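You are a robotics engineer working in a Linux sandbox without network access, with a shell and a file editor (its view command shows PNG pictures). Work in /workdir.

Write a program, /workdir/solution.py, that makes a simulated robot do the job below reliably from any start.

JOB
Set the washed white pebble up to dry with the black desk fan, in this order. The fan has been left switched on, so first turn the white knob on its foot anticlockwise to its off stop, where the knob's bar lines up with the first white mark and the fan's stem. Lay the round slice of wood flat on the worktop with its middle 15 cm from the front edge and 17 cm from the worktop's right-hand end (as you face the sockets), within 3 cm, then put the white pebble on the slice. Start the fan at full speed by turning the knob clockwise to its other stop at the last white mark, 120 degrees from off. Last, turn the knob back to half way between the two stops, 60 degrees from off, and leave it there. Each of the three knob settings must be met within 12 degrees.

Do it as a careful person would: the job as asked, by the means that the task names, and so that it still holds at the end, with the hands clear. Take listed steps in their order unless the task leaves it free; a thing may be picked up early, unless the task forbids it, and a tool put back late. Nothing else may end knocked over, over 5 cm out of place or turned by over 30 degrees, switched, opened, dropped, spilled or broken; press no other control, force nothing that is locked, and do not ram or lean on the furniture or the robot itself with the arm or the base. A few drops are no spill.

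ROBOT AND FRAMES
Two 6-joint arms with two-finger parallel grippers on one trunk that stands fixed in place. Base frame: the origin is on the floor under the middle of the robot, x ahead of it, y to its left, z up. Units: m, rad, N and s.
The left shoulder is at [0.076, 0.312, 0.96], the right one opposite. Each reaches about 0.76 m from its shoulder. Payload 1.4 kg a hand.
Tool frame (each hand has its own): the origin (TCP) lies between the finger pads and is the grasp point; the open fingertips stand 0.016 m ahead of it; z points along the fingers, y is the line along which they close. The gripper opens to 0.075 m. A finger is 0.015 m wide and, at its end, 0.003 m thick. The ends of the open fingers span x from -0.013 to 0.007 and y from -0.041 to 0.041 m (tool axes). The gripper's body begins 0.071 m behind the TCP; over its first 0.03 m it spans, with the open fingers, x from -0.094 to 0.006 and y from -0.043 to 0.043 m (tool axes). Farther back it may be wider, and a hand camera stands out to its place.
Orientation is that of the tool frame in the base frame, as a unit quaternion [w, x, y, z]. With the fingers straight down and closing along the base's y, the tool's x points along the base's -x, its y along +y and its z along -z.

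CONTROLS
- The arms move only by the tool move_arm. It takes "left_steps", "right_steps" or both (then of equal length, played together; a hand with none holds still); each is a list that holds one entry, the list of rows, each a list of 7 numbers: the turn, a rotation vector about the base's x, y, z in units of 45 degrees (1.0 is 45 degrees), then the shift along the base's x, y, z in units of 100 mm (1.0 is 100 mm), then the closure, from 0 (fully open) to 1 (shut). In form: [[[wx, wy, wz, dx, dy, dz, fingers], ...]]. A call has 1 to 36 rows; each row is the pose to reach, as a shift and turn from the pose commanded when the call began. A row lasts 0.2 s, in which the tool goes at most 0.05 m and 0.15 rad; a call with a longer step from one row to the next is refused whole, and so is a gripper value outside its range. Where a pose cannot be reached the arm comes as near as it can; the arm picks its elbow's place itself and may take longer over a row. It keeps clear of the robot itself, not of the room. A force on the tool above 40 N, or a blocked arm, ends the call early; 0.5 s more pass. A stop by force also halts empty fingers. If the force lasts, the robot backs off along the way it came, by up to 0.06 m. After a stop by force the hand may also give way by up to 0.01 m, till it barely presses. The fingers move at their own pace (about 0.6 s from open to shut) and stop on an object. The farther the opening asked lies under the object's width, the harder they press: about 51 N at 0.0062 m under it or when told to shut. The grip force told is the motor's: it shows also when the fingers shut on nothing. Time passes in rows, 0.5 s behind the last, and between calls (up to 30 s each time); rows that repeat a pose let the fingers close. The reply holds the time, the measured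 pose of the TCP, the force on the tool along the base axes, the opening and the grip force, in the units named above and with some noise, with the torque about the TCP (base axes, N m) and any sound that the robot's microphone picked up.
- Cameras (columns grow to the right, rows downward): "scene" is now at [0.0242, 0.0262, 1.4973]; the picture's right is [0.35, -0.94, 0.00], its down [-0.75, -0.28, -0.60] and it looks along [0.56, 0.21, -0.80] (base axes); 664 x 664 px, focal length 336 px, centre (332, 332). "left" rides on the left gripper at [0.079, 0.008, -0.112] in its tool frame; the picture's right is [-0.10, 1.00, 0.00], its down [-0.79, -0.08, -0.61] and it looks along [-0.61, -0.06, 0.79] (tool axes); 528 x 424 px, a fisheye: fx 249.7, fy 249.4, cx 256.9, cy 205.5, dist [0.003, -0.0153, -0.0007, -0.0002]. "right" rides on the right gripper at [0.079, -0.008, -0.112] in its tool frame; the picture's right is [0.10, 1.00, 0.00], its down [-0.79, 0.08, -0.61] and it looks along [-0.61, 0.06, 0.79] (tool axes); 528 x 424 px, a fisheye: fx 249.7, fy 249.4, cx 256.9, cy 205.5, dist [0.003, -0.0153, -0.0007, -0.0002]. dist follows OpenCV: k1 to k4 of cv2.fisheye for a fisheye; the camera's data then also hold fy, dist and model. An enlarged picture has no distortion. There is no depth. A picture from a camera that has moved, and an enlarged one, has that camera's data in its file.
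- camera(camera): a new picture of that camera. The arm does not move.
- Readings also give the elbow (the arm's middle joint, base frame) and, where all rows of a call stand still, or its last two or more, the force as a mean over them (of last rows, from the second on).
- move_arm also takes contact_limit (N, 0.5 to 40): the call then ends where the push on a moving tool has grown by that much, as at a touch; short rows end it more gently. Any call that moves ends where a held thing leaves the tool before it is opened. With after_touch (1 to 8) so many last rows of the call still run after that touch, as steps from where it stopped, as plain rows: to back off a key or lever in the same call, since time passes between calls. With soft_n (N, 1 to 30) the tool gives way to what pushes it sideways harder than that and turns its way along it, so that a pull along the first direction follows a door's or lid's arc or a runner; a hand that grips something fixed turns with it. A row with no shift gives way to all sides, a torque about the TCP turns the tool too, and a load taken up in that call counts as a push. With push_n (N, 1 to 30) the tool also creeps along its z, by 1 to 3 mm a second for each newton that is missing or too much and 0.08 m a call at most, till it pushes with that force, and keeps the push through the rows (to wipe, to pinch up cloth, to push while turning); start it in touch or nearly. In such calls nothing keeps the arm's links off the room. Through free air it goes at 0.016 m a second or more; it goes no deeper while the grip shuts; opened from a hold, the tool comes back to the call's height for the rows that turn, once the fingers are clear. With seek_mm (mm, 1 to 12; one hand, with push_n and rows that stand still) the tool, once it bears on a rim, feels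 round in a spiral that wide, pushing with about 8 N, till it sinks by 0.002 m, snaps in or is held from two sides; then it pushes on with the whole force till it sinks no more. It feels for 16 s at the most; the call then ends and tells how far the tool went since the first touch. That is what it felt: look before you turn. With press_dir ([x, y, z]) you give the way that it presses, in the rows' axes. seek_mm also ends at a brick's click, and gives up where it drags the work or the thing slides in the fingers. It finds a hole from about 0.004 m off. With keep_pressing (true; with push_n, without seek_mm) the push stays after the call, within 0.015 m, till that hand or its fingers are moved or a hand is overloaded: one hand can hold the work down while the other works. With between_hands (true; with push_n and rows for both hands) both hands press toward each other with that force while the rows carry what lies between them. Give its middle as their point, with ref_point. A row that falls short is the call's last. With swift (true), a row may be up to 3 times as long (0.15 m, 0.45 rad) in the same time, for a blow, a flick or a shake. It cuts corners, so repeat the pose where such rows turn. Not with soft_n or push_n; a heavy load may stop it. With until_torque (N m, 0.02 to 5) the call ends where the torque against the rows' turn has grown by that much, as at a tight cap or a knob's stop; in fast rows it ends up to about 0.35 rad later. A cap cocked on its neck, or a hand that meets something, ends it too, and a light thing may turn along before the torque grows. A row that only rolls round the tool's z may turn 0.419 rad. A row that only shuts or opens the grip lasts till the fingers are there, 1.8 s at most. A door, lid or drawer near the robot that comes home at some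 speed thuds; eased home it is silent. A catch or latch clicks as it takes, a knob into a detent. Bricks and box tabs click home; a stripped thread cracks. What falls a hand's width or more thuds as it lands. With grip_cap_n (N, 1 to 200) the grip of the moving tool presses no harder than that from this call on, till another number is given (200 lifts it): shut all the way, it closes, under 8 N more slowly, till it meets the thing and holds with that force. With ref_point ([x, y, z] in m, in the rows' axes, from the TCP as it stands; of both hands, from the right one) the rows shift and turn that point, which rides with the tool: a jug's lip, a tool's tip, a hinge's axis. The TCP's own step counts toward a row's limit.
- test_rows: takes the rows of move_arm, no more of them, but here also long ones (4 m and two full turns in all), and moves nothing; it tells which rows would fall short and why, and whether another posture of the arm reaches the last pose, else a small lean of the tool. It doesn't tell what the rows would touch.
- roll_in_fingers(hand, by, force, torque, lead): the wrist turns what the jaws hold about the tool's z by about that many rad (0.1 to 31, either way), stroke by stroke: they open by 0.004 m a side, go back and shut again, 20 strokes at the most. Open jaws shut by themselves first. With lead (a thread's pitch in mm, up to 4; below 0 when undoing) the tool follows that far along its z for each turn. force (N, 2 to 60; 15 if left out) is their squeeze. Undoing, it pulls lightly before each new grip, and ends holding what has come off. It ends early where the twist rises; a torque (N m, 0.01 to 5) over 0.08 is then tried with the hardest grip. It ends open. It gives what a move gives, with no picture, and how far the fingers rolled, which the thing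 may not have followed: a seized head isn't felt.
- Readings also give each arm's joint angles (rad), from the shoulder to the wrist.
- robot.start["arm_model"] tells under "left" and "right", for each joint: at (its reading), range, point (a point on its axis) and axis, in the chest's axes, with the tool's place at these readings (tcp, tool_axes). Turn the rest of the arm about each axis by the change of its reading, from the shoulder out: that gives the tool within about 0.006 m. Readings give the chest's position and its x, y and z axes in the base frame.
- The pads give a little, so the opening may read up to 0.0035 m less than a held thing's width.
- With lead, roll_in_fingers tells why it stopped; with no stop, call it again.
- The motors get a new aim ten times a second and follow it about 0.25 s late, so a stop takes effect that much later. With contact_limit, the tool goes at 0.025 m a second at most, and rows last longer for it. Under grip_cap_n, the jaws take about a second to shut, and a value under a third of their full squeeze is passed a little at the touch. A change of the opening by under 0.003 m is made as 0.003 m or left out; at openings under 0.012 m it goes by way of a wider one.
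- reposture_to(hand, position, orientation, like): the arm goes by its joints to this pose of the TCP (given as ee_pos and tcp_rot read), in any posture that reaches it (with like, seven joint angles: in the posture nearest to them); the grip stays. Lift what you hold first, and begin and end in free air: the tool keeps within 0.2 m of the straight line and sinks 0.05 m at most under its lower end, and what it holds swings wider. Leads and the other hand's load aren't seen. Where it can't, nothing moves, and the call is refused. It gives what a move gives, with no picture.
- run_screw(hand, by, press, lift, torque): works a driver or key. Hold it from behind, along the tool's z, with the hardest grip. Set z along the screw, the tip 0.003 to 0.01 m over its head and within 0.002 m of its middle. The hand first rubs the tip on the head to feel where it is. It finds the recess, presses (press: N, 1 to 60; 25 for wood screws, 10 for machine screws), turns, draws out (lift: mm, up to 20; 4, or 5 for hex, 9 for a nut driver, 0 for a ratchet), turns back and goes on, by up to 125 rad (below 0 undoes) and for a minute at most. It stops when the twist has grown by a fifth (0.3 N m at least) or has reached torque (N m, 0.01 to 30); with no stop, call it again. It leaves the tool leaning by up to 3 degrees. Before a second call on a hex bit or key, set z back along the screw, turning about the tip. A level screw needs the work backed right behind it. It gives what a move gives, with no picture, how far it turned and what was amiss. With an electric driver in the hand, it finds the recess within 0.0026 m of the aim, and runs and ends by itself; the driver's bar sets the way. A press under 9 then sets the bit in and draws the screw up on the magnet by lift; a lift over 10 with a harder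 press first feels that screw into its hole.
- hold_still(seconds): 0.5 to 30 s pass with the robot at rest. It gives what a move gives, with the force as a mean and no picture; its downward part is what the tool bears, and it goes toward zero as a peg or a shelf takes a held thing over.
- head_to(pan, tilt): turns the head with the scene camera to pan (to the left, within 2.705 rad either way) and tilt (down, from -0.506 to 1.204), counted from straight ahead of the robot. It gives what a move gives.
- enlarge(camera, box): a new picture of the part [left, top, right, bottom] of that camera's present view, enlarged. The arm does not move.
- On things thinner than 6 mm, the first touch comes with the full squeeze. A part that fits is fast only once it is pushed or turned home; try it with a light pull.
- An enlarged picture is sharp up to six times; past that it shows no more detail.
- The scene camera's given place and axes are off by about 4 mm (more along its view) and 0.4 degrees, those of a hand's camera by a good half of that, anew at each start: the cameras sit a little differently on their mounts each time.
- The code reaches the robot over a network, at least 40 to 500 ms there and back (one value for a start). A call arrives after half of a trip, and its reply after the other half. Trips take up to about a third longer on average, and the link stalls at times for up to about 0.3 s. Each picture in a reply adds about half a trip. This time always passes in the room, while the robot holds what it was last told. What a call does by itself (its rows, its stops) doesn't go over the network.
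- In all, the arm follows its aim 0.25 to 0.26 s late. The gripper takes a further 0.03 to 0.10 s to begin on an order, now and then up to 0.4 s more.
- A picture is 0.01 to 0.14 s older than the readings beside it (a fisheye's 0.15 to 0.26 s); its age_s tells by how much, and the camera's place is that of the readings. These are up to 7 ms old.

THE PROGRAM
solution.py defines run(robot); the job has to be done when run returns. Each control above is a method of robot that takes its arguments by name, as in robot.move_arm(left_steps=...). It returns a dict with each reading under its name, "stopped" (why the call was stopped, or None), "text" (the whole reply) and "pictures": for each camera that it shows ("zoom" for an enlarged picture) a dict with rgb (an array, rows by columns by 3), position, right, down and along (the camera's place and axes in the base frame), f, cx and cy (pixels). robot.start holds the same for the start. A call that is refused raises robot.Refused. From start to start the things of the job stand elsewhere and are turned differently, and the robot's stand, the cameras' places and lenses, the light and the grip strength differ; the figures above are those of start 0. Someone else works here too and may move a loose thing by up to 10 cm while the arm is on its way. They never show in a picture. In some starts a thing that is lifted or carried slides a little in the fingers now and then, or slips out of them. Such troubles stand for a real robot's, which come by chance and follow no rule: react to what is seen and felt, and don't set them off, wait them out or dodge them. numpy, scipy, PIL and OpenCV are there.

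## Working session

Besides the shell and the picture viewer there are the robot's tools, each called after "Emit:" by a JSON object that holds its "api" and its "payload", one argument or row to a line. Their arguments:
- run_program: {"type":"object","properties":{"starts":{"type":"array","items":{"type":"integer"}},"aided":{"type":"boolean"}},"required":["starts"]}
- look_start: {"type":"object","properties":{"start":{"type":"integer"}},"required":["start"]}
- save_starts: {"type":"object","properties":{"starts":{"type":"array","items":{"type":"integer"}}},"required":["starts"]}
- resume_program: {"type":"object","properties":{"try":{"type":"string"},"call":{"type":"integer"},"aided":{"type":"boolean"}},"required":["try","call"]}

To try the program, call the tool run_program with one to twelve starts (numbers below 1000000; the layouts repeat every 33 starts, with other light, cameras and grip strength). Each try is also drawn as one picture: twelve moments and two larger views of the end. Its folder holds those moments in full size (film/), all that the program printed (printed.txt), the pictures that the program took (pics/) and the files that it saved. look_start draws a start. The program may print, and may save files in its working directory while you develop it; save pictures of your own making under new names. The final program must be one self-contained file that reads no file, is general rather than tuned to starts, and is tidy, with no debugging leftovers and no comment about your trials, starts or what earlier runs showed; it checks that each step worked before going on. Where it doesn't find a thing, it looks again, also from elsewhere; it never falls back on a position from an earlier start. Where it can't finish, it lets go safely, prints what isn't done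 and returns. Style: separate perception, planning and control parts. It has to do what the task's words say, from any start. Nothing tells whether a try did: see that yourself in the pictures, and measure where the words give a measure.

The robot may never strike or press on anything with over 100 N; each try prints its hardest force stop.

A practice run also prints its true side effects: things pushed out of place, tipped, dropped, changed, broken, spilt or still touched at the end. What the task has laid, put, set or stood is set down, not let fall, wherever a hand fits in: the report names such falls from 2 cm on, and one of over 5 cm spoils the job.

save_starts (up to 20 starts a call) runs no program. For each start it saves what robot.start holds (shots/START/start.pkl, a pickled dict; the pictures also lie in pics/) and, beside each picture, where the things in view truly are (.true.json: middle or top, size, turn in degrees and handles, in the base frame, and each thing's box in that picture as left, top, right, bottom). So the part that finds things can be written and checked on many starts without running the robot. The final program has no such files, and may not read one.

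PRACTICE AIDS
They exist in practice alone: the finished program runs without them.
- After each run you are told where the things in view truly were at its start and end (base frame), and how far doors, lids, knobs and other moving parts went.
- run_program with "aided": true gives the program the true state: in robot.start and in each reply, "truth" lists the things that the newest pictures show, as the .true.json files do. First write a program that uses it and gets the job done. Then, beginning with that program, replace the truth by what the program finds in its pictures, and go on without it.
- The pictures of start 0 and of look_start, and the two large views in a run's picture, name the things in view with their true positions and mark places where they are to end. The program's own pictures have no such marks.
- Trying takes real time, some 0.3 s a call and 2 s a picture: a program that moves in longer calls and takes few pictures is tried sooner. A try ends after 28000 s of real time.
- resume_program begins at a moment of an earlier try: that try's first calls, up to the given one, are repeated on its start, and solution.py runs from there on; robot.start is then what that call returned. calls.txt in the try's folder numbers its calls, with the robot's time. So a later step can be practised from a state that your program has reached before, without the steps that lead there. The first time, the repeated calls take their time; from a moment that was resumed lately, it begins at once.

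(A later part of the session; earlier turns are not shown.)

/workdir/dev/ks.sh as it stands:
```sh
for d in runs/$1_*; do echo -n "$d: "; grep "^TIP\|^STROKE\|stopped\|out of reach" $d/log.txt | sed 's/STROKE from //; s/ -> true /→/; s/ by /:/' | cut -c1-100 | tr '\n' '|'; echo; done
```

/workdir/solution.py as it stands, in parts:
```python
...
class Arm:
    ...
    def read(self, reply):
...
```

Emit:
{"api": "run_program", "payload": {
  "starts": [52,58,59,60,61,62,63,64,65,72,75,79],
  "aided": true
}}

```text
start 52: the program ran to its end; ended at 312 s after 218 calls; force stops 0; side effects: none; picture: runs/037_start52/film.png
truly, at the start (base frame, m): desk fan speed dial middle [0.663, -0.08, 0.957], turned to 85.0 degrees (shut 0.0, open 120.0); wood plaque middle [0.35, 0.187, 0.916], turned -172.0 degrees; spot before the fan top [0.448, -0.08, 0.91], turned 0.0 degrees; white quartz pebble middle [0.543, 0.086, 0.926], turned 31.0 degrees; measuring jug middle [0.478, 0.36, 0.982], turned -90.0 degrees; kettle switch middle [0.621, 0.323, 0.948], turned to 0.0 degrees (shut 0.0, open 14.0)
truly, at the end (base frame, m): desk fan speed dial middle [0.663, -0.08, 0.957], turned to 60.2 degrees (shut 0.0, open 120.0); wood plaque middle [0.44, -0.079, 0.916], turned -171.0 degrees; spot before the fan top [0.448, -0.08, 0.91], turned 0.0 degrees; white quartz pebble middle [0.443, -0.075, 0.938], turned 10.0 degrees; measuring jug middle [0.478, 0.36, 0.982], turned -90.0 degrees; desk fan vanes middle [0.691, -0.08, 1.175], turned to 265617.8 degrees (shut 0.0, open 180.0); desk fan middle [0.733, -0.08, 1.109], turned -90.0 degrees; kettle switch middle [0.621, 0.323, 0.948], turned to 0.0 degrees (shut 0.0, open 14.0)
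truly, parts that move: desk fan speed dial turns from 0 (shut) to 120 (open) degrees: 85 at the start, -0 to 120 on the way, 60.2 at the end; kettle switch turns from 0 (shut) to 14 (open) degrees: 0 at the start, 0 to 0 on the way, 0 at the end; desk fan vanes turns from 0 (shut) to 180 (open) degrees: 55.8 at the start, 55.8 to 265618 on the way, 265618 at the end; fan socket switch turns from -7 (shut) to 7 (open) degrees: 7 at the start, 7 to 7 on the way, 7 at the end; kettle socket switch turns from -7 (shut) to 7 (open) degrees: 7 at the start, 7 to 7 on the way, 7 at the end; kettle lid turns from 0 (shut) to 82 (open) degrees: -0 at the start, -0 to -0 on the way, -0 at the end; left cupboard door turns from 0 (shut) to 94 (open) degrees: 0 at the start, 0 to 0 on the way, 0 at the end; right cupboard door turns from 0 (shut) to 94 (open) degrees: 0 at the start, 0 to 0 on the way, 0 at the end
Done: the pebble lies on the slice before the fan, which runs at half speed.

start 58: the program ran to its end; ended at 426 s after 258 calls; force stops 0; side effects: none; picture: runs/037_start58/film.png
truly, at the start (base frame, m): desk fan speed dial middle [0.663, -0.08, 0.957], turned to 85.0 degrees (shut 0.0, open 120.0); wood plaque middle [0.378, 0.08, 0.916], turned -105.0 degrees; spot before the fan top [0.448, -0.08, 0.91], turned 0.0 degrees; white quartz pebble middle [0.561, 0.144, 0.926], turned 56.0 degrees; measuring jug middle [0.478, 0.36, 0.982], turned -90.0 degrees; kettle switch middle [0.621, 0.323, 0.948], turned to 0.0 degrees (shut 0.0, open 14.0)
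truly, at the end (base frame, m): desk fan speed dial middle [0.663, -0.08, 0.957], turned to 60.1 degrees (shut 0.0, open 120.0); wood plaque middle [0.44, -0.072, 0.916], turned -103.0 degrees; spot before the fan top [0.448, -0.08, 0.91], turned 0.0 degrees; white quartz pebble middle [0.446, -0.069, 0.938], turned 29.0 degrees; measuring jug middle [0.478, 0.36, 0.982], turned -90.0 degrees; desk fan vanes middle [0.691, -0.08, 1.175], turned to 383377.7 degrees (shut 0.0, open 180.0); kettle switch middle [0.621, 0.323, 0.948], turned to 0.0 degrees (shut 0.0, open 14.0); desk fan middle [0.733, -0.08, 1.109], turned -90.0 degrees
truly, parts that move: desk fan speed dial turns from 0 (shut) to 120 (open) degrees: 85 at the start, -0 to 120 on the way, 60.1 at the end; kettle switch turns from 0 (shut) to 14 (open) degrees: 0 at the start, 0 to 0 on the way, 0 at the end; desk fan vanes turns from 0 (shut) to 180 (open) degrees: 55.8 at the start, 55.8 to 383378 on the way, 383378 at the end; fan socket switch turns from -7 (shut) to 7 (open) degrees: 7 at the start, 7 to 7 on the way, 7 at the end; kettle socket switch turns from -7 (shut) to 7 (open) degrees: 7 at the start, 7 to 7 on the way, 7 at the end; right cupboard door turns from 0 (shut) to 94 (open) degrees: 0 at the start, 0 to 0 on the way, 0 at the end; kettle lid turns from 0 (shut) to 82 (open) degrees: -0 at the start, -0 to -0 on the way, -0 at the end
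Done: the pebble lies on the slice before the fan, which runs at half speed.

start 59: the program ran to its end; ended at 279 s after 214 calls; force stops 0; side effects: none; picture: runs/037_start59/film.png
truly, at the start (base frame, m): desk fan speed dial middle [0.713, -0.13, 0.957], turned to 85.0 degrees (shut 0.0, open 120.0); wood plaque middle [0.465, 0.013, 0.916], turned -11.0 degrees; spot before the fan top [0.498, -0.13, 0.91], turned 0.0 degrees; white quartz pebble middle [0.604, 0.063, 0.926], turned 120.0 degrees; measuring jug middle [0.528, 0.31, 0.982], turned -90.0 degrees; kettle switch middle [0.671, 0.273, 0.948], turned to 0.0 degrees (shut 0.0, open 14.0); left cupboard door middle [0.397, 0.311, 0.51], turned to 0.0 degrees (shut 0.0, open 94.0); right cupboard door middle [0.397, -0.082, 0.51], turned to 0.0 degrees (shut 0.0, open 94.0)
truly, at the end (base frame, m): desk fan speed dial middle [0.713, -0.13, 0.957], turned to 59.9 degrees (shut 0.0, open 120.0); wood plaque middle [0.501, -0.12, 0.916], turned -2.0 degrees; spot before the fan top [0.498, -0.13, 0.91], turned 0.0 degrees; white quartz pebble middle [0.503, -0.121, 0.938], turned 99.0 degrees; measuring jug middle [0.528, 0.31, 0.982], turned -90.0 degrees; desk fan vanes middle [0.741, -0.13, 1.175], turned to 263943.1 degrees (shut 0.0, open 180.0); desk fan middle [0.783, -0.13, 1.109], turned -90.0 degrees
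truly, parts that move: desk fan speed dial turns from 0 (shut) to 120 (open) degrees: 85 at the start, -0 to 120 on the way, 59.9 at the end; kettle switch turns from 0 (shut) to 14 (open) degrees: 0 at the start, 0 to 0 on the way, 0 at the end; left cupboard door turns from 0 (shut) to 94 (open) degrees: 0 at the start, 0 to 0 on the way, 0 at the end; right cupboard door turns from 0 (shut) to 94 (open) degrees: 0 at the start, 0 to 0 on the way, 0 at the end; desk fan vanes turns from 0 (shut) to 180 (open) degrees: 55.8 at the start, 55.8 to 263943 on the way, 263943 at the end; fan socket switch turns from -7 (shut) to 7 (open) degrees: 7 at the start, 7 to 7 on the way, 7 at the end; kettle socket switch turns from -7 (shut) to 7 (open) degrees: 7 at the start, 7 to 7 on the way, 7 at the end; kettle lid turns from 0 (shut) to 82 (open) degrees: -0 at the start, -0 to -0 on the way, -0 at the end
Done: the pebble lies on the slice before the fan, which runs at half speed.

start 60: the program ran to its end; ended at 330 s after 198 calls; force stops 0; side effects: none; picture: runs/037_start60/film.png
truly, at the start (base frame, m): desk fan speed dial middle [0.663, -0.03, 0.957], turned to 85.0 degrees (shut 0.0, open 120.0); wood plaque middle [0.428, 0.048, 0.916], turned 165.0 degrees; spot before the fan top [0.448, -0.03, 0.91], turned 0.0 degrees; white quartz pebble middle [0.554, 0.188, 0.926], turned 36.0 degrees; measuring jug middle [0.478, 0.41, 0.982], turned -90.0 degrees; kettle switch middle [0.621, 0.373, 0.948], turned to 0.0 degrees (shut 0.0, open 14.0); desk fan middle [0.733, -0.03, 1.109], turned -90.0 degrees
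truly, at the end (base frame, m): desk fan speed dial middle [0.663, -0.03, 0.957], turned to 60.1 degrees (shut 0.0, open 120.0); wood plaque middle [0.449, -0.03, 0.916], turned 159.0 degrees; spot before the fan top [0.448, -0.03, 0.91], turned 0.0 degrees; white quartz pebble middle [0.457, -0.03, 0.938], turned 7.0 degrees; measuring jug middle [0.478, 0.41, 0.982], turned -90.0 degrees; kettle switch middle [0.621, 0.373, 0.948], turned to 0.0 degrees (shut 0.0, open 14.0); desk fan vanes middle [0.691, -0.03, 1.175], turned to 316771.7 degrees (shut 0.0, open 180.0); desk fan middle [0.733, -0.03, 1.109], turned -90.0 degrees
truly, parts that move: desk fan speed dial turns from 0 (shut) to 120 (open) degrees: 85 at the start, -0 to 120 on the way, 60.1 at the end; kettle switch turns from 0 (shut) to 14 (open) degrees: 0 at the start, 0 to 0 on the way, 0 at the end; desk fan vanes turns from 0 (shut) to 180 (open) degrees: 55.8 at the start, 55.8 to 316772 on the way, 316772 at the end; fan socket switch turns from -7 (shut) to 7 (open) degrees: 7 at the start, 7 to 7 on the way, 7 at the end; kettle socket switch turns from -7 (shut) to 7 (open) degrees: 7 at the start, 7 to 7 on the way, 7 at the end; right cupboard door turns from 0 (shut) to 94 (open) degrees: 0 at the start, 0 to 0 on the way, 0 at the end; kettle lid turns from 0 (shut) to 82 (open) degrees: -0 at the start, -0 to -0 on the way, -0 at the end
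Done: the pebble lies on the slice before the fan, which runs at half speed.

start 61: the program ran to its end; ended at 376 s after 242 calls; force stops 0; side effects: none; picture: runs/037_start61/film.png
truly, at the start (base frame, m): desk fan speed dial middle [0.663, -0.08, 0.957], turned to 85.0 degrees (shut 0.0, open 120.0); wood plaque middle [0.43, 0.177, 0.916], turned 99.0 degrees; spot before the fan top [0.448, -0.08, 0.91], turned 0.0 degrees; white quartz pebble middle [0.561, 0.116, 0.926], turned 177.0 degrees; measuring jug middle [0.478, 0.36, 0.982], turned -90.0 degrees; kettle switch middle [0.621, 0.323, 0.948], turned to 0.0 degrees (shut 0.0, open 14.0)
truly, at the end (base frame, m): desk fan speed dial middle [0.663, -0.08, 0.957], turned to 59.9 degrees (shut 0.0, open 120.0); wood plaque middle [0.443, -0.089, 0.916], turned 104.0 degrees; spot before the fan top [0.448, -0.08, 0.91], turned 0.0 degrees; white quartz pebble middle [0.443, -0.081, 0.938], turned 152.0 degrees; measuring jug middle [0.478, 0.36, 0.982], turned -90.0 degrees; desk fan vanes middle [0.691, -0.08, 1.175], turned to 276537.7 degrees (shut 0.0, open 180.0); kettle switch middle [0.621, 0.323, 0.948], turned to 0.0 degrees (shut 0.0, open 14.0); desk fan middle [0.733, -0.08, 1.109], turned -90.0 degrees
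truly, parts that move: desk fan speed dial turns from 0 (shut) to 120 (open) degrees: 85 at the start, -0 to 120 on the way, 59.9 at the end; kettle switch turns from 0 (shut) to 14 (open) degrees: 0 at the start, 0 to 0 on the way, 0 at the end; desk fan vanes turns from 0 (shut) to 180 (open) degrees: 55.8 at the start, 55.8 to 276538 on the way, 276538 at the end; fan socket switch turns from -7 (shut) to 7 (open) degrees: 7 at the start, 7 to 7 on the way, 7 at the end; kettle socket switch turns from -7 (shut) to 7 (open) degrees: 7 at the start, 7 to 7 on the way, 7 at the end; kettle lid turns from 0 (shut) to 82 (open) degrees: -0 at the start, -0 to -0 on the way, -0 at the end; left cupboard door turns from 0 (shut) to 94 (open) degrees: 0 at the start, 0 to 0 on the way, 0 at the end; right cupboard door turns from 0 (shut) to 94 (open) degrees: 0 at the start, 0 to 0 on the way, 0 at the end
Done: the pebble lies on the slice before the fan, which runs at half speed.

start 62: the program ran to its end; ended at 302 s after 213 calls; force stops 0; side effects: none; picture: runs/037_start62/film.png
truly, at the start (base frame, m): desk fan speed dial middle [0.663, -0.18, 0.957], turned to 85.0 degrees (shut 0.0, open 120.0); wood plaque middle [0.462, -0.028, 0.916], turned -102.0 degrees; spot before the fan top [0.448, -0.18, 0.91], turned 0.0 degrees; white quartz pebble middle [0.573, -0.027, 0.926], turned 68.0 degrees; measuring jug middle [0.478, 0.26, 0.982], turned -90.0 degrees; desk fan middle [0.733, -0.18, 1.109], turned -90.0 degrees
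truly, at the end (base frame, m): desk fan speed dial middle [0.663, -0.18, 0.957], turned to 60.0 degrees (shut 0.0, open 120.0); wood plaque middle [0.446, -0.185, 0.916], turned -97.0 degrees; spot before the fan top [0.448, -0.18, 0.91], turned 0.0 degrees; white quartz pebble middle [0.451, -0.179, 0.938], turned 57.0 degrees; measuring jug middle [0.478, 0.26, 0.982], turned -90.0 degrees; desk fan vanes middle [0.691, -0.18, 1.175], turned to 309186.5 degrees (shut 0.0, open 180.0); desk fan middle [0.733, -0.18, 1.109], turned -90.0 degrees; kettle switch middle [0.621, 0.223, 0.948], turned to 0.0 degrees (shut 0.0, open 14.0)
truly, parts that move: desk fan speed dial turns from 0 (shut) to 120 (open) degrees: 85 at the start, -0 to 120 on the way, 60 at the end; kettle switch turns from 0 (shut) to 14 (open) degrees: 0 at the start, 0 to 0 on the way, 0 at the end; desk fan vanes turns from 0 (shut) to 180 (open) degrees: 55.8 at the start, 55.8 to 309186 on the way, 309186 at the end; fan socket switch turns from -7 (shut) to 7 (open) degrees: 7 at the start, 7 to 7 on the way, 7 at the end; kettle socket switch turns from -7 (shut) to 7 (open) degrees: 7 at the start, 7 to 7 on the way, 7 at the end; kettle lid turns from 0 (shut) to 82 (open) degrees: -0 at the start, -0 to -0 on the way, -0 at the end; right cupboard door turns from 0 (shut) to 94 (open) degrees: 0 at the start, 0 to 0 on the way, 0 at the end
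Done: the pebble lies on the slice before the fan, which runs at half speed.

start 63: the program ran to its end; ended at 430 s after 240 calls; force stops 0; side effects: none; picture: runs/037_start63/film.png
truly, at the start (base frame, m): desk fan speed dial middle [0.663, -0.08, 0.957], turned to 85.0 degrees (shut 0.0, open 120.0); wood plaque middle [0.42, 0.186, 0.916], turned 36.0 degrees; spot before the fan top [0.448, -0.08, 0.91], turned 0.0 degrees; white quartz pebble middle [0.537, 0.159, 0.926], turned -66.0 degrees; measuring jug middle [0.478, 0.36, 0.982], turned -90.0 degrees; kettle switch middle [0.621, 0.323, 0.948], turned to 0.0 degrees (shut 0.0, open 14.0)
truly, at the end (base frame, m): desk fan speed dial middle [0.663, -0.08, 0.957], turned to 60.1 degrees (shut 0.0, open 120.0); wood plaque middle [0.446, -0.085, 0.916], turned 46.0 degrees; spot before the fan top [0.448, -0.08, 0.91], turned 0.0 degrees; white quartz pebble middle [0.451, -0.076, 0.938], turned -114.0 degrees; measuring jug middle [0.478, 0.36, 0.982], turned -90.0 degrees; desk fan vanes middle [0.691, -0.08, 1.175], turned to 342050.5 degrees (shut 0.0, open 180.0); kettle switch middle [0.621, 0.323, 0.948], turned to 0.0 degrees (shut 0.0, open 14.0); desk fan middle [0.733, -0.08, 1.109], turned -90.0 degrees
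truly, parts that move: desk fan speed dial turns from 0 (shut) to 120 (open) degrees: 85 at the start, -0 to 120 on the way, 60.1 at the end; kettle switch turns from 0 (shut) to 14 (open) degrees: 0 at the start, 0 to 0 on the way, 0 at the end; desk fan vanes turns from 0 (shut) to 180 (open) degrees: 55.8 at the start, 55.8 to 342050 on the way, 342050 at the end; fan socket switch turns from -7 (shut) to 7 (open) degrees: 7 at the start, 7 to 7 on the way, 7 at the end; kettle socket switch turns from -7 (shut) to 7 (open) degrees: 7 at the start, 7 to 7 on the way, 7 at the end; kettle lid turns from 0 (shut) to 82 (open) degrees: -0 at the start, -0 to -0 on the way, -0 at the end; left cupboard door turns from 0 (shut) to 94 (open) degrees: 0 at the start, 0 to 0 on the way, 0 at the end; right cupboard door turns from 0 (shut) to 94 (open) degrees: 0 at the start, 0 to 0 on the way, 0 at the end
Done: the pebble lies on the slice before the fan, which runs at half speed.

start 64: the program ran to its end; ended at 346 s after 202 calls; force stops 0; side effects: none; picture: runs/037_start64/film.png
truly, at the start (base frame, m): desk fan speed dial middle [0.663, -0.03, 0.957], turned to 85.0 degrees (shut 0.0, open 120.0); wood plaque middle [0.427, 0.114, 0.916], turned 32.0 degrees; spot before the fan top [0.448, -0.03, 0.91], turned 0.0 degrees; white quartz pebble middle [0.571, 0.158, 0.926], turned -114.0 degrees; measuring jug middle [0.478, 0.41, 0.982], turned -90.0 degrees; kettle switch middle [0.621, 0.373, 0.948], turned to 0.0 degrees (shut 0.0, open 14.0)
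truly, at the end (base frame, m): desk fan speed dial middle [0.663, -0.03, 0.957], turned to 59.9 degrees (shut 0.0, open 120.0); wood plaque middle [0.45, -0.025, 0.916], turned 44.0 degrees; spot before the fan top [0.448, -0.03, 0.91], turned 0.0 degrees; white quartz pebble middle [0.453, -0.031, 0.938], turned -140.0 degrees; measuring jug middle [0.478, 0.41, 0.982], turned -90.0 degrees; kettle switch middle [0.621, 0.373, 0.948], turned to 0.0 degrees (shut 0.0, open 14.0); desk fan vanes middle [0.691, -0.03, 1.175], turned to 372008.6 degrees (shut 0.0, open 180.0); desk fan middle [0.733, -0.03, 1.109], turned -90.0 degrees
truly, parts that move: desk fan speed dial turns from 0 (shut) to 120 (open) degrees: 85 at the start, -0 to 120 on the way, 59.9 at the end; kettle switch turns from 0 (shut) to 14 (open) degrees: 0 at the start, 0 to 0 on the way, 0 at the end; desk fan vanes turns from 0 (shut) to 180 (open) degrees: 55.8 at the start, 55.8 to 372009 on the way, 372009 at the end; fan socket switch turns from -7 (shut) to 7 (open) degrees: 7 at the start, 7 to 7 on the way, 7 at the end; kettle socket switch turns from -7 (shut) to 7 (open) degrees: 7 at the start, 7 to 7 on the way, 7 at the end; kettle lid turns from 0 (shut) to 82 (open) degrees: -0 at the start, -0 to -0 on the way, -0 at the end; right cupboard door turns from 0 (shut) to 94 (open) degrees: 0 at the start, 0 to 0 on the way, 0 at the end
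Done: the pebble lies on the slice before the fan, which runs at half speed.

start 65: the program ran to its end; ended at 366 s after 223 calls; force stops 0; side effects: none; picture: runs/037_start65/film.png
truly, at the start (base frame, m): desk fan speed dial middle [0.663, -0.13, 0.957], turned to 85.0 degrees (shut 0.0, open 120.0); wood plaque middle [0.415, 0.034, 0.916], turned -108.0 degrees; spot before the fan top [0.448, -0.13, 0.91], turned 0.0 degrees; white quartz pebble middle [0.579, 0.052, 0.926], turned -152.0 degrees; measuring jug middle [0.478, 0.31, 0.982], turned -90.0 degrees; kettle switch middle [0.621, 0.273, 0.948], turned to 0.0 degrees (shut 0.0, open 14.0)
truly, at the end (base frame, m): desk fan speed dial middle [0.663, -0.13, 0.957], turned to 60.2 degrees (shut 0.0, open 120.0); wood plaque middle [0.446, -0.133, 0.916], turned -107.0 degrees; spot before the fan top [0.448, -0.13, 0.91], turned 0.0 degrees; white quartz pebble middle [0.445, -0.13, 0.938], turned -177.0 degrees; measuring jug middle [0.478, 0.31, 0.982], turned -90.0 degrees; desk fan vanes middle [0.691, -0.13, 1.175], turned to 364036.9 degrees (shut 0.0, open 180.0); desk fan middle [0.733, -0.13, 1.109], turned -90.0 degrees; kettle switch middle [0.621, 0.273, 0.948], turned to 0.0 degrees (shut 0.0, open 14.0)
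truly, parts that move: desk fan speed dial turns from 0 (shut) to 120 (open) degrees: 85 at the start, -0 to 120 on the way, 60.2 at the end; kettle switch turns from 0 (shut) to 14 (open) degrees: 0 at the start, 0 to 0 on the way, 0 at the end; desk fan vanes turns from 0 (shut) to 180 (open) degrees: 55.8 at the start, 55.8 to 364037 on the way, 364037 at the end; fan socket switch turns from -7 (shut) to 7 (open) degrees: 7 at the start, 7 to 7 on the way, 7 at the end; kettle socket switch turns from -7 (shut) to 7 (open) degrees: 7 at the start, 7 to 7 on the way, 7 at the end; kettle lid turns from 0 (shut) to 82 (open) degrees: -0 at the start, -0 to -0 on the way, -0 at the end; right cupboard door turns from 0 (shut) to 94 (open) degrees: 0 at the start, 0 to 0 on the way, 0 at the end
Done: the pebble lies on the slice before the fan, which runs at half speed.

start 72: the program ran to its end; ended at 332 s after 217 calls; force stops 0; side effects: none; picture: runs/037_start72/film.png
truly, at the start (base frame, m): desk fan speed dial middle [0.713, -0.13, 0.957], turned to 85.0 degrees (shut 0.0, open 120.0); wood plaque middle [0.517, 0.036, 0.916], turned -103.0 degrees; spot before the fan top [0.498, -0.13, 0.91], turned 0.0 degrees; white quartz pebble middle [0.624, 0.083, 0.926], turned -77.0 degrees; measuring jug middle [0.528, 0.31, 0.982], turned -90.0 degrees; kettle switch middle [0.671, 0.273, 0.948], turned to 0.0 degrees (shut 0.0, open 14.0); left cupboard door middle [0.397, 0.311, 0.51], turned to 0.0 degrees (shut 0.0, open 94.0); right cupboard door middle [0.397, -0.082, 0.51], turned to 0.0 degrees (shut 0.0, open 94.0)
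truly, at the end (base frame, m): desk fan speed dial middle [0.713, -0.13, 0.957], turned to 59.9 degrees (shut 0.0, open 120.0); wood plaque middle [0.484, -0.133, 0.916], turned -118.0 degrees; spot before the fan top [0.498, -0.13, 0.91], turned 0.0 degrees; white quartz pebble middle [0.486, -0.123, 0.938], turned -99.0 degrees; measuring jug middle [0.528, 0.31, 0.982], turned -90.0 degrees; desk fan vanes middle [0.741, -0.13, 1.175], turned to 234971.8 degrees (shut 0.0, open 180.0); desk fan middle [0.783, -0.13, 1.109], turned -90.0 degrees
truly, parts that move: desk fan speed dial turns from 0 (shut) to 120 (open) degrees: 85 at the start, -0 to 120 on the way, 59.9 at the end; kettle switch turns from 0 (shut) to 14 (open) degrees: 0 at the start, 0 to 0 on the way, 0 at the end; left cupboard door turns from 0 (shut) to 94 (open) degrees: 0 at the start, 0 to 0 on the way, 0 at the end; right cupboard door turns from 0 (shut) to 94 (open) degrees: 0 at the start, 0 to 0 on the way, 0 at the end; desk fan vanes turns from 0 (shut) to 180 (open) degrees: 55.8 at the start, 55.8 to 234972 on the way, 234972 at the end; fan socket switch turns from -7 (shut) to 7 (open) degrees: 7 at the start, 7 to 7 on the way, 7 at the end; kettle socket switch turns from -7 (shut) to 7 (open) degrees: 7 at the start, 7 to 7 on the way, 7 at the end; kettle lid turns from 0 (shut) to 82 (open) degrees: -0 at the start, -0 to -0 on the way, -0 at the end
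Done: the pebble lies on the slice before the fan, which runs at half speed.

start 75: the program ran to its end; ended at 303 s after 227 calls; force stops 0; side effects: none; picture: runs/037_start75/film.png
truly, at the start (base frame, m): desk fan speed dial middle [0.713, -0.13, 0.957], turned to 85.0 degrees (shut 0.0, open 120.0); wood plaque middle [0.488, 0.048, 0.916], turned 151.0 degrees; spot before the fan top [0.498, -0.13, 0.91], turned 0.0 degrees; white quartz pebble middle [0.62, 0.055, 0.926], turned -171.0 degrees; measuring jug middle [0.528, 0.31, 0.982], turned -90.0 degrees; kettle switch middle [0.671, 0.273, 0.948], turned to 0.0 degrees (shut 0.0, open 14.0); left cupboard door middle [0.397, 0.311, 0.51], turned to 0.0 degrees (shut 0.0, open 94.0); right cupboard door middle [0.397, -0.082, 0.51], turned to 0.0 degrees (shut 0.0, open 94.0)
truly, at the end (base frame, m): desk fan speed dial middle [0.713, -0.13, 0.957], turned to 60.2 degrees (shut 0.0, open 120.0); wood plaque middle [0.492, -0.133, 0.916], turned 155.0 degrees; spot before the fan top [0.498, -0.13, 0.91], turned 0.0 degrees; white quartz pebble middle [0.486, -0.135, 0.938], turned 167.0 degrees; measuring jug middle [0.528, 0.31, 0.982], turned -90.0 degrees; desk fan vanes middle [0.741, -0.13, 1.175], turned to 333290.9 degrees (shut 0.0, open 180.0); desk fan middle [0.783, -0.13, 1.109], turned -90.0 degrees
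truly, parts that move: desk fan speed dial turns from 0 (shut) to 120 (open) degrees: 85 at the start, -0 to 120 on the way, 60.2 at the end; kettle switch turns from 0 (shut) to 14 (open) degrees: 0 at the start, 0 to 0 on the way, 0 at the end; left cupboard door turns from 0 (shut) to 94 (open) degrees: 0 at the start, 0 to 0 on the way, 0 at the end; right cupboard door turns from 0 (shut) to 94 (open) degrees: 0 at the start, 0 to 0 on the way, 0 at the end; desk fan vanes turns from 0 (shut) to 180 (open) degrees: 55.8 at the start, 55.8 to 333291 on the way, 333291 at the end; fan socket switch turns from -7 (shut) to 7 (open) degrees: 7 at the start, 7 to 7 on the way, 7 at the end; kettle socket switch turns from -7 (shut) to 7 (open) degrees: 7 at the start, 7 to 7 on the way, 7 at the end; kettle lid turns from 0 (shut) to 82 (open) degrees: -0 at the start, -0 to -0 on the way, -0 at the end
Done: the pebble lies on the slice before the fan, which runs at half speed.

start 79: the program ran to its end; ended at 315 s after 215 calls; force stops 0; side effects: none; picture: runs/037_start79/film.png
truly, at the start (base frame, m): desk fan speed dial middle [0.663, -0.03, 0.957], turned to 85.0 degrees (shut 0.0, open 120.0); wood plaque middle [0.392, 0.143, 0.916], turned -42.0 degrees; spot before the fan top [0.448, -0.03, 0.91], turned 0.0 degrees; white quartz pebble middle [0.536, 0.214, 0.926], turned 164.0 degrees; measuring jug middle [0.478, 0.41, 0.982], turned -90.0 degrees; kettle switch middle [0.621, 0.373, 0.948], turned to 0.0 degrees (shut 0.0, open 14.0); desk fan middle [0.733, -0.03, 1.109], turned -90.0 degrees
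truly, at the end (base frame, m): desk fan speed dial middle [0.663, -0.03, 0.957], turned to 59.9 degrees (shut 0.0, open 120.0); wood plaque middle [0.439, -0.031, 0.916], turned -37.0 degrees; spot before the fan top [0.448, -0.03, 0.91], turned 0.0 degrees; white quartz pebble middle [0.439, -0.029, 0.938], turned 124.0 degrees; measuring jug middle [0.478, 0.41, 0.982], turned -90.0 degrees; kettle switch middle [0.621, 0.373, 0.948], turned to 0.0 degrees (shut 0.0, open 14.0); desk fan vanes middle [0.691, -0.03, 1.175], turned to 317224.1 degrees (shut 0.0, open 180.0); desk fan middle [0.733, -0.03, 1.109], turned -90.0 degrees
truly, parts that move: desk fan speed dial turns from 0 (shut) to 120 (open) degrees: 85 at the start, -0 to 120 on the way, 59.9 at the end; kettle switch turns from 0 (shut) to 14 (open) degrees: 0 at the start, 0 to 0 on the way, 0 at the end; desk fan vanes turns from 0 (shut) to 180 (open) degrees: 55.8 at the start, 55.8 to 317224 on the way, 317224 at the end; fan socket switch turns from -7 (shut) to 7 (open) degrees: 7 at the start, 7 to 7 on the way, 7 at the end; kettle socket switch turns from -7 (shut) to 7 (open) degrees: 7 at the start, 7 to 7 on the way, 7 at the end; kettle lid turns from 0 (shut) to 82 (open) degrees: -0 at the start, -0 to -0 on the way, -0 at the end; right cupboard door turns from 0 (shut) to 94 (open) degrees: 0 at the start, 0 to 0 on the way, 0 at the end
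Done: the pebble lies on the slice before the fan, which runs at half speed.
```

```bash
cd /workdir && sh dev/ks.sh 037 | cut -c1-330; grep -h "^RENEW" runs/037_*/log.txt | awk '{print}' | sed 's/  */ /g' | sort | uniq -c | sort -rn | head -8; grep -h "!!" runs/037_*/log.txt | cut -c1-150 | sed 's/[0-9.-]\+/N/g' | sort | uniq -c | sort -rn | head
```

```text
runs/037_start52: TIP [ 3.8  2.2 -2.4]|86:-89→0.2|0:124→60.5|60:64→60.3|60:65→79.1|79:45→119.4|120:-59→60.4|
runs/037_start58: TIP [1.2 0.2 2.6]|85:-89→-0.0|-0:125→46.8|46:78→74.8|75:49→120.0|120:-59→85.1|86:-25→60.3|
runs/037_start59: TIP [ 1.6 -1.7  0.7]|86:-89→0.0|1:124→59.7|60:65→71.9|72:53→119.7|120:-59→59.8|
runs/037_start60: TIP [ 1.6 -0.  -1.1]|85:-89→0.2|-0:124→60.5|60:64→119.5|119:-59→76.5|76:-16→60.4|
runs/037_start61: TIP [-1.   0.2 -1.5]|85:-89→0.0|-0:125→60.4|60:64→119.7|119:-59→78.8|79:-19→59.6|
runs/037_start62: TIP [ 0.3 -2.9  1.2]|85:-88→-0.0|-1:125→60.1|59:65→119.3|119:-59→83.5|83:-23→60.1|
runs/037_start63: TIP [ 5.6  0.5 -1. ]|85:-88→0.0|-1:125→60.5|60:65→119.9|120:-60→81.8|82:-22→60.3|
runs/037_start64: TIP [-2.5 -1.9  0.3]|85:-88→0.1|-0:125→60.4|60:64→119.6|120:-59→76.8|77:-17→59.8|
runs/037_start65: TIP [ 2.6 -2.  -7.4]|86:-89→0.0|-0:125→60.4|60:65→119.3|120:-59→79.8|80:-20→49.8|50:11→60.5|
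runs/037_start72: TIP [ 1.   0.8 -2.1]|86:-89→0.0|1:124→59.6|60:65→119.3|120:-59→59.8|
runs/037_start75: TIP [ 2.6 -1.4 -3.8]|86:-89→-0.0|1:124→60.5|61:64→120.0|121:-59→79.8|81:-20→60.5|
runs/037_start79: TIP [ 2.7  1.1 -0. ]|85:-88→0.0|-1:125→42.1|41:83→70.0|70:54→119.7|119:-59→82.0|82:-22→59.8|
      2 RENEW left [-0.2 0.3 -0.1] [-2 0 0 0 0 0]
      1 RENEW right [0.4 0.7 0.3] [ 3 1 0 -1 2 1]
      1 RENEW right [0.1 0.4 0.4] [ 0 -1 1 -2 -3 -1]
      1 RENEW right [0.1 0.3 0.5] [ 0 -1 0 -1 -3 -1]
      1 RENEW right [0. 0.8 2. ] [ 3 -2 -3 1 3 1]
      1 RENEW right [0. 0.4 0.1] [ 1 0 0 0 0 -1]
      1 RENEW right [0. 0.2 0. ] [1 0 0 0 1 0]
      1 RENEW right [0. 0.2 0. ] [ 0 0 0 0 -2 1]
     61   !! ['heard: click']
```

```bash
cd /workdir && for d in runs/037_*; do echo "== $d"; grep "^THINGS\|^NEST False\|^CONFIRM False\|^PLAN" $d/log.txt | sed 's/\. \+/ /g; s/  */ /g; s/ 922 \]/]/; s/ 916\.\]/]/; s/ 910 \]/]/; s/goal.*true/true/' | cut -c1-120; done
```

```text
== runs/037_start52
THINGS [354.7 186.7] [547.1 87.4 926.5] true [350 187] [543 86 926.]
PLAN draw r h72 p46 lean 0 to [360.2 146.7] leeway 3.0
THINGS [353.2 144.4] [547.2 87.3 926.5] true [349 145] [543 86 926.]
PLAN draw r h96 p46 lean 0 to [450.2 -78.3] leeway 0.0
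THINGS [444 -78.6] [547.1 87.4 926.5] true [440 -79] [543 86 926.]
PLAN carry l h-24 p37 -> l h-45 p37 [444 -78.6]
THINGS [444.4 -78.8] [445.7 -69.4 938.5] true [440 -79] [443 -75 938.]
THINGS [444.4 -78.8] [445.7 -69.4 938.5] true [440 -79] [443 -75 938.]
== runs/037_start58
THINGS [365.5 80.4] [545.9 146.8 926.5] true [378 80] [561 144 926.]
PLAN draw r h108 p37 lean 0 to [435 -74.9] leeway 0.0
THINGS [426.4 -68.9] [545.8 146.8 926.5] true [440 -72] [561 144 926.]
PLAN carry l h-18 p37 -> l h-45 p37 [426.4 -68.9]
THINGS [427.5 -68.4] [430 -44.6 938.5] true [440 -72] [445 -51 938.]
PLAN carry l h-43 p37 -> l h-45 p37 [427.5 -68.4]
THINGS [426.7 -69.3] [430.6 -62.3 938.5] true [440 -72] [446 -69 938.]
THINGS [426.7 -69.3] [430.6 -62.3 938.5] true [440 -72] [446 -69 938.]
== runs/037_start59
THINGS [465.5 17.1] [604 69.7 926.5] true [465 13] [604 63 926.]
PLAN draw r h96 p46 lean 0 to [ 496.1 -123.7] leeway 0.0
THINGS [ 500.5 -115] [603.9 69.8 926.5] true [ 501 -120] [604 63 926.]
PLAN carry l h-23 p46 -> l h-43 p46 [ 500.5 -115 ]
THINGS [ 500.7 -115] [ 500.7 -113.4 938.5] true [ 501 -120] [ 503 -121 938.]
THINGS [ 500.7 -115.1] [ 500.6 -113.3 938.5] true [ 501 -120] [ 503 -121 938.]
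== runs/037_start60
THINGS [425.4 47.8] [550 189.5 926.5] true [428 48] [554 188 926.]
PLAN draw r h96 p42 lean 0 to [446 -27.8] leeway 0.0
CONFIRM False error [ 3.3 14.1 15.3]
THINGS [480.6 -29.8] [550.2 189.6 926.5] true [484 -31] [554 188 926.]
PLAN draw r h0 p37 lean 0 to [446 -27.8] leeway 0.0
THINGS [446.5 -28.8] [550 189.6 926.5] true [449 -30] [554 188 926.]
PLAN carry l h-13 p37 -> l h-40 p37 [446.5 -28.8]
THINGS [446.5 -28.8] [452.9 -26.4 938.5] true [449 -30] [457 -30 938.]
THINGS [446.4 -28.9] [452.8 -26.2 938.5] true [449 -30] [457 -30 938.]
== runs/037_start61
THINGS [428.6 190] [561.2 133.6 926.5] true [430 177] [561 116 926.]
PLAN draw l h0 p37 lean 0 to [351.6 156.2] leeway 0.0
CONFIRM False error [0 0 0.]
THINGS [354.3 194.2] [561.2 133.6 926.5] true [356 182] [561 116 926.]
PLAN draw l h60 p37 lean 0 to [351.6 156.2] leeway 0.0
THINGS [349.7 159.4] [561.4 133.7 926.5] true [351 148] [561 116 926.]
PLAN draw r h96 p46 lean 0 to [443.5 -68 ] leeway 0.0
THINGS [442.8 -75.7] [561.2 133.6 926.5] true [442 -89] [561 116 926.]
PLAN carry l h-18 p37 -> l h-44 p37 [442.8 -75.7]
THINGS [443 -75.9] [442.7 -66 938.5] true [443 -89] [443 -81 938.]
THINGS [443 -75.9] [442.6 -66 938.5] true [443 -89] [443 -81 938.]
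== runs/037_start62
THINGS [452.6 -28.2] [562.7 -24.1 926.5] true [462 -28] [573 -27 926.]
PLAN draw r h84 p37 lean 0 to [ 437.1 -178.5] leeway 0.0
THINGS [ 437.9 -183.4] [562.5 -24.2 926.5] true [ 446 -185] [573 -27 926.]
PLAN carry r h29 p37 -> r h17 p37 [ 437.9 -183.4]
THINGS [ 438.1 -183.2] [ 441.6 -174.2 938.5] true [ 446 -185] [ 451 -179 938.]
THINGS [ 438.1 -183.3] [ 441.8 -174.1 938.5] true [ 446 -185] [ 451 -179 938.]
== runs/037_start63
THINGS [416.3 179] [535.6 154.9 926.5] true [420 186] [537 159 926.]
PLAN draw l h-24 p37 lean 0 to [382.8 180.4] leeway 0.0
THINGS [379.7 180.8] [535.6 154.9 926.5] true [383 188] [537 159 926.]
PLAN draw l h60 p37 lean 0 to [352.8 135.4] leeway 0.0
THINGS [351.5 134.4] [535.6 155 926.5] true [355 142] [537 159 926.]
PLAN draw r h108 p46 lean 0 to [442.8 -89.6] leeway 0.0
THINGS [444 -92.6] [535.6 154.9 926.5] true [445 -84] [537 159 926.]
PLAN carry l h3 p37 -> l h-46 p37 [444 -92.6]
THINGS [444.1 -92.8] [448.4 -81.7 938.5] true [446 -85] [451 -76 938.]
THINGS [444.1 -92.9] [448.4 -81.7 938.5] true [446 -85] [451 -76 938.]
== runs/037_start64
THINGS [414.3 119.5] [556.4 166.4 926.5] true [427 114] [571 158 926.]
PLAN draw r h72 p46 lean 0 to [434.2 -23.1] leeway 0.0
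THINGS [437.5 -18.5] [556.2 166.5 926.5] true [450 -25] [571 158 926.]
PLAN carry l h-15 p37 -> l h-40 p37 [437.5 -18.5]
THINGS [437.2 -18.2] [438.9 -22.1 938.5] true [450 -25] [453 -31 938.]
THINGS [437.4 -18.2] [438.9 -22 938.5] true [450 -25] [453 -31 938.]
== runs/037_start65
THINGS [410.3 36] [574.9 56.7 926.5] true [415 34] [579 52 926.]
PLAN draw r h96 p37 lean 0 to [ 440.8 -128.4] leeway 0.0
THINGS [ 440.9 -130.8] [574.9 56.7 926.5] true [ 446 -133] [579 52 926.]
PLAN carry l h-25 p37 -> l h-49 p37 [ 440.9 -130.8]
THINGS [ 441.1 -131] [ 441.2 -124.6 938.5] true [ 446 -133] [ 445 -130 938.]
THINGS [ 441 -131.1] [ 441.1 -124.7 938.5] true [ 446 -133] [ 445 -130 938.]
== runs/037_start72
THINGS [516.8 44.5] [625.5 92.5 926.5] true [517 36] [624 83 926.]
PLAN draw l h24 p46 lean 0 to [467 19.3] leeway 0.0
CONFIRM False error [0 0 0.]
THINGS [516.8 44.5] [625.3 92.3 926.5] true [517 36] [624 83 926.]
PLAN draw l h24 p46 lean 0 to [467 19.3] leeway 0.0
THINGS [457.3 36.2] [625.3 92.3 926.5] true [457 28] [624 83 926.]
PLAN draw r h84 p42 lean 0 to [ 497 -115.7] leeway 0.0
THINGS [ 489.4 -111.3] [625.1 92.4 926.5] true [ 490 -122] [624 83 926.]
PLAN carry l h-20 p42 -> l h-44 p42 [ 489.4 -111.3]
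THINGS [ 482.7 -122] [ 485 -112.2 938.5] true [ 484 -133] [ 486 -123 938.]
THINGS [ 482.7 -121.9] [ 484.9 -112.3 938.5] true [ 484 -133] [ 486 -123 938.]
== runs/037_start75
THINGS [493.2 50.3] [628.4 58.8 926.5] true [488 48] [620 55 926.]
PLAN draw r h60 p46 lean 0 to [ 497.9 -131.4] leeway 0.0
THINGS [ 495.1 -132.7] [628.4 58.9 926.5] true [ 492 -133] [620 55 926.]
PLAN carry l h-23 p46 -> l h-45 p46 [ 495.1 -132.7]
THINGS [ 495.3 -132.9] [ 488.4 -130.9 938.5] true [ 492 -133] [ 486 -135 938.]
THINGS [ 495.3 -132.9] [ 488.8 -131.2 938.5] true [ 492 -133] [ 486 -135 938.]
== runs/037_start79
THINGS [385.2 143.1] [529.6 218.4 926.5] true [392 143] [536 214 926.]
PLAN draw r h84 p46 lean 0 to [440.4 -29.3] leeway 0.0
THINGS [433.3 -30.3] [529.5 218.5 926.5] true [439 -31] [536 214 926.]
PLAN carry l h0 p37 -> l h-42 p37 [433.3 -30.3]
THINGS [433.5 -30.4] [431.4 -25.1 938.5] true [439 -31] [439 -29 938.]
THINGS [433.5 -30.4] [431.6 -25.1 938.5] true [439 -31] [439 -29 938.]
```

```bash
cd /workdir && cat src/*.py > solution.py && wc -l solution.py && python - <<'E'
import ast,re,collections
src=open('solution.py').read(); t=ast.parse(src)
names=collections.Counter(re.findall(r'[A-Za-z_]\w*',src))
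defs=set()
for n in ast.walk(t):
    if isinstance(n,(ast.FunctionDef,ast.ClassDef)): defs.add(n.name)
    elif isinstance(n,ast.Name) and isinstance(n.ctx,ast.Store): defs.add(n.id)
    elif isinstance(n,ast.Attribute) and isinstance(n.ctx,ast.Store): defs.add(n.attr)
    elif isinstance(n,ast.alias): defs.add((n.asname or n.name))
print('used once:',[d for d in defs if names[d]<2])
for n in ast.walk(t):
    if isinstance(n,ast.FunctionDef):
        used={m.id for m in ast.walk(n) if isinstance(m,ast.Name)}
        un=[a.arg for a in n.args.args if a.arg not in used]
        if un: print(n.name,un)
print('open(' in src,'truth' in src,max(map(len,src.split('\n'))))
E
grep -n "^# ---" solution.py; python -m pyflakes solution.py 2>&1 | head -3; tail -c 200 solution.py | cat -A | tail -3
```

```text
1355 solution.py
used once: ['run']
path_is_free ['self']
nudge ['goal']
sight_slice ['self']
False False 119
58:# ------------------------------------------------------------------ geometry
157:# ---------------------------------------------------------------- perception
493:# ------------------------------------------------------------------ planning
780:# ------------------------------------------------------------------- control
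1275:# ----------------------------------------------------------------------- job
python3.13: No module named pyflakes
        print(f"Stopped, as {trouble}. Not done: {'; '.join(job.undone) or 'the last check'}.")$
    else:$
        print("Done: the pebble lies on the slice before the fan, which runs at half speed.")$
```

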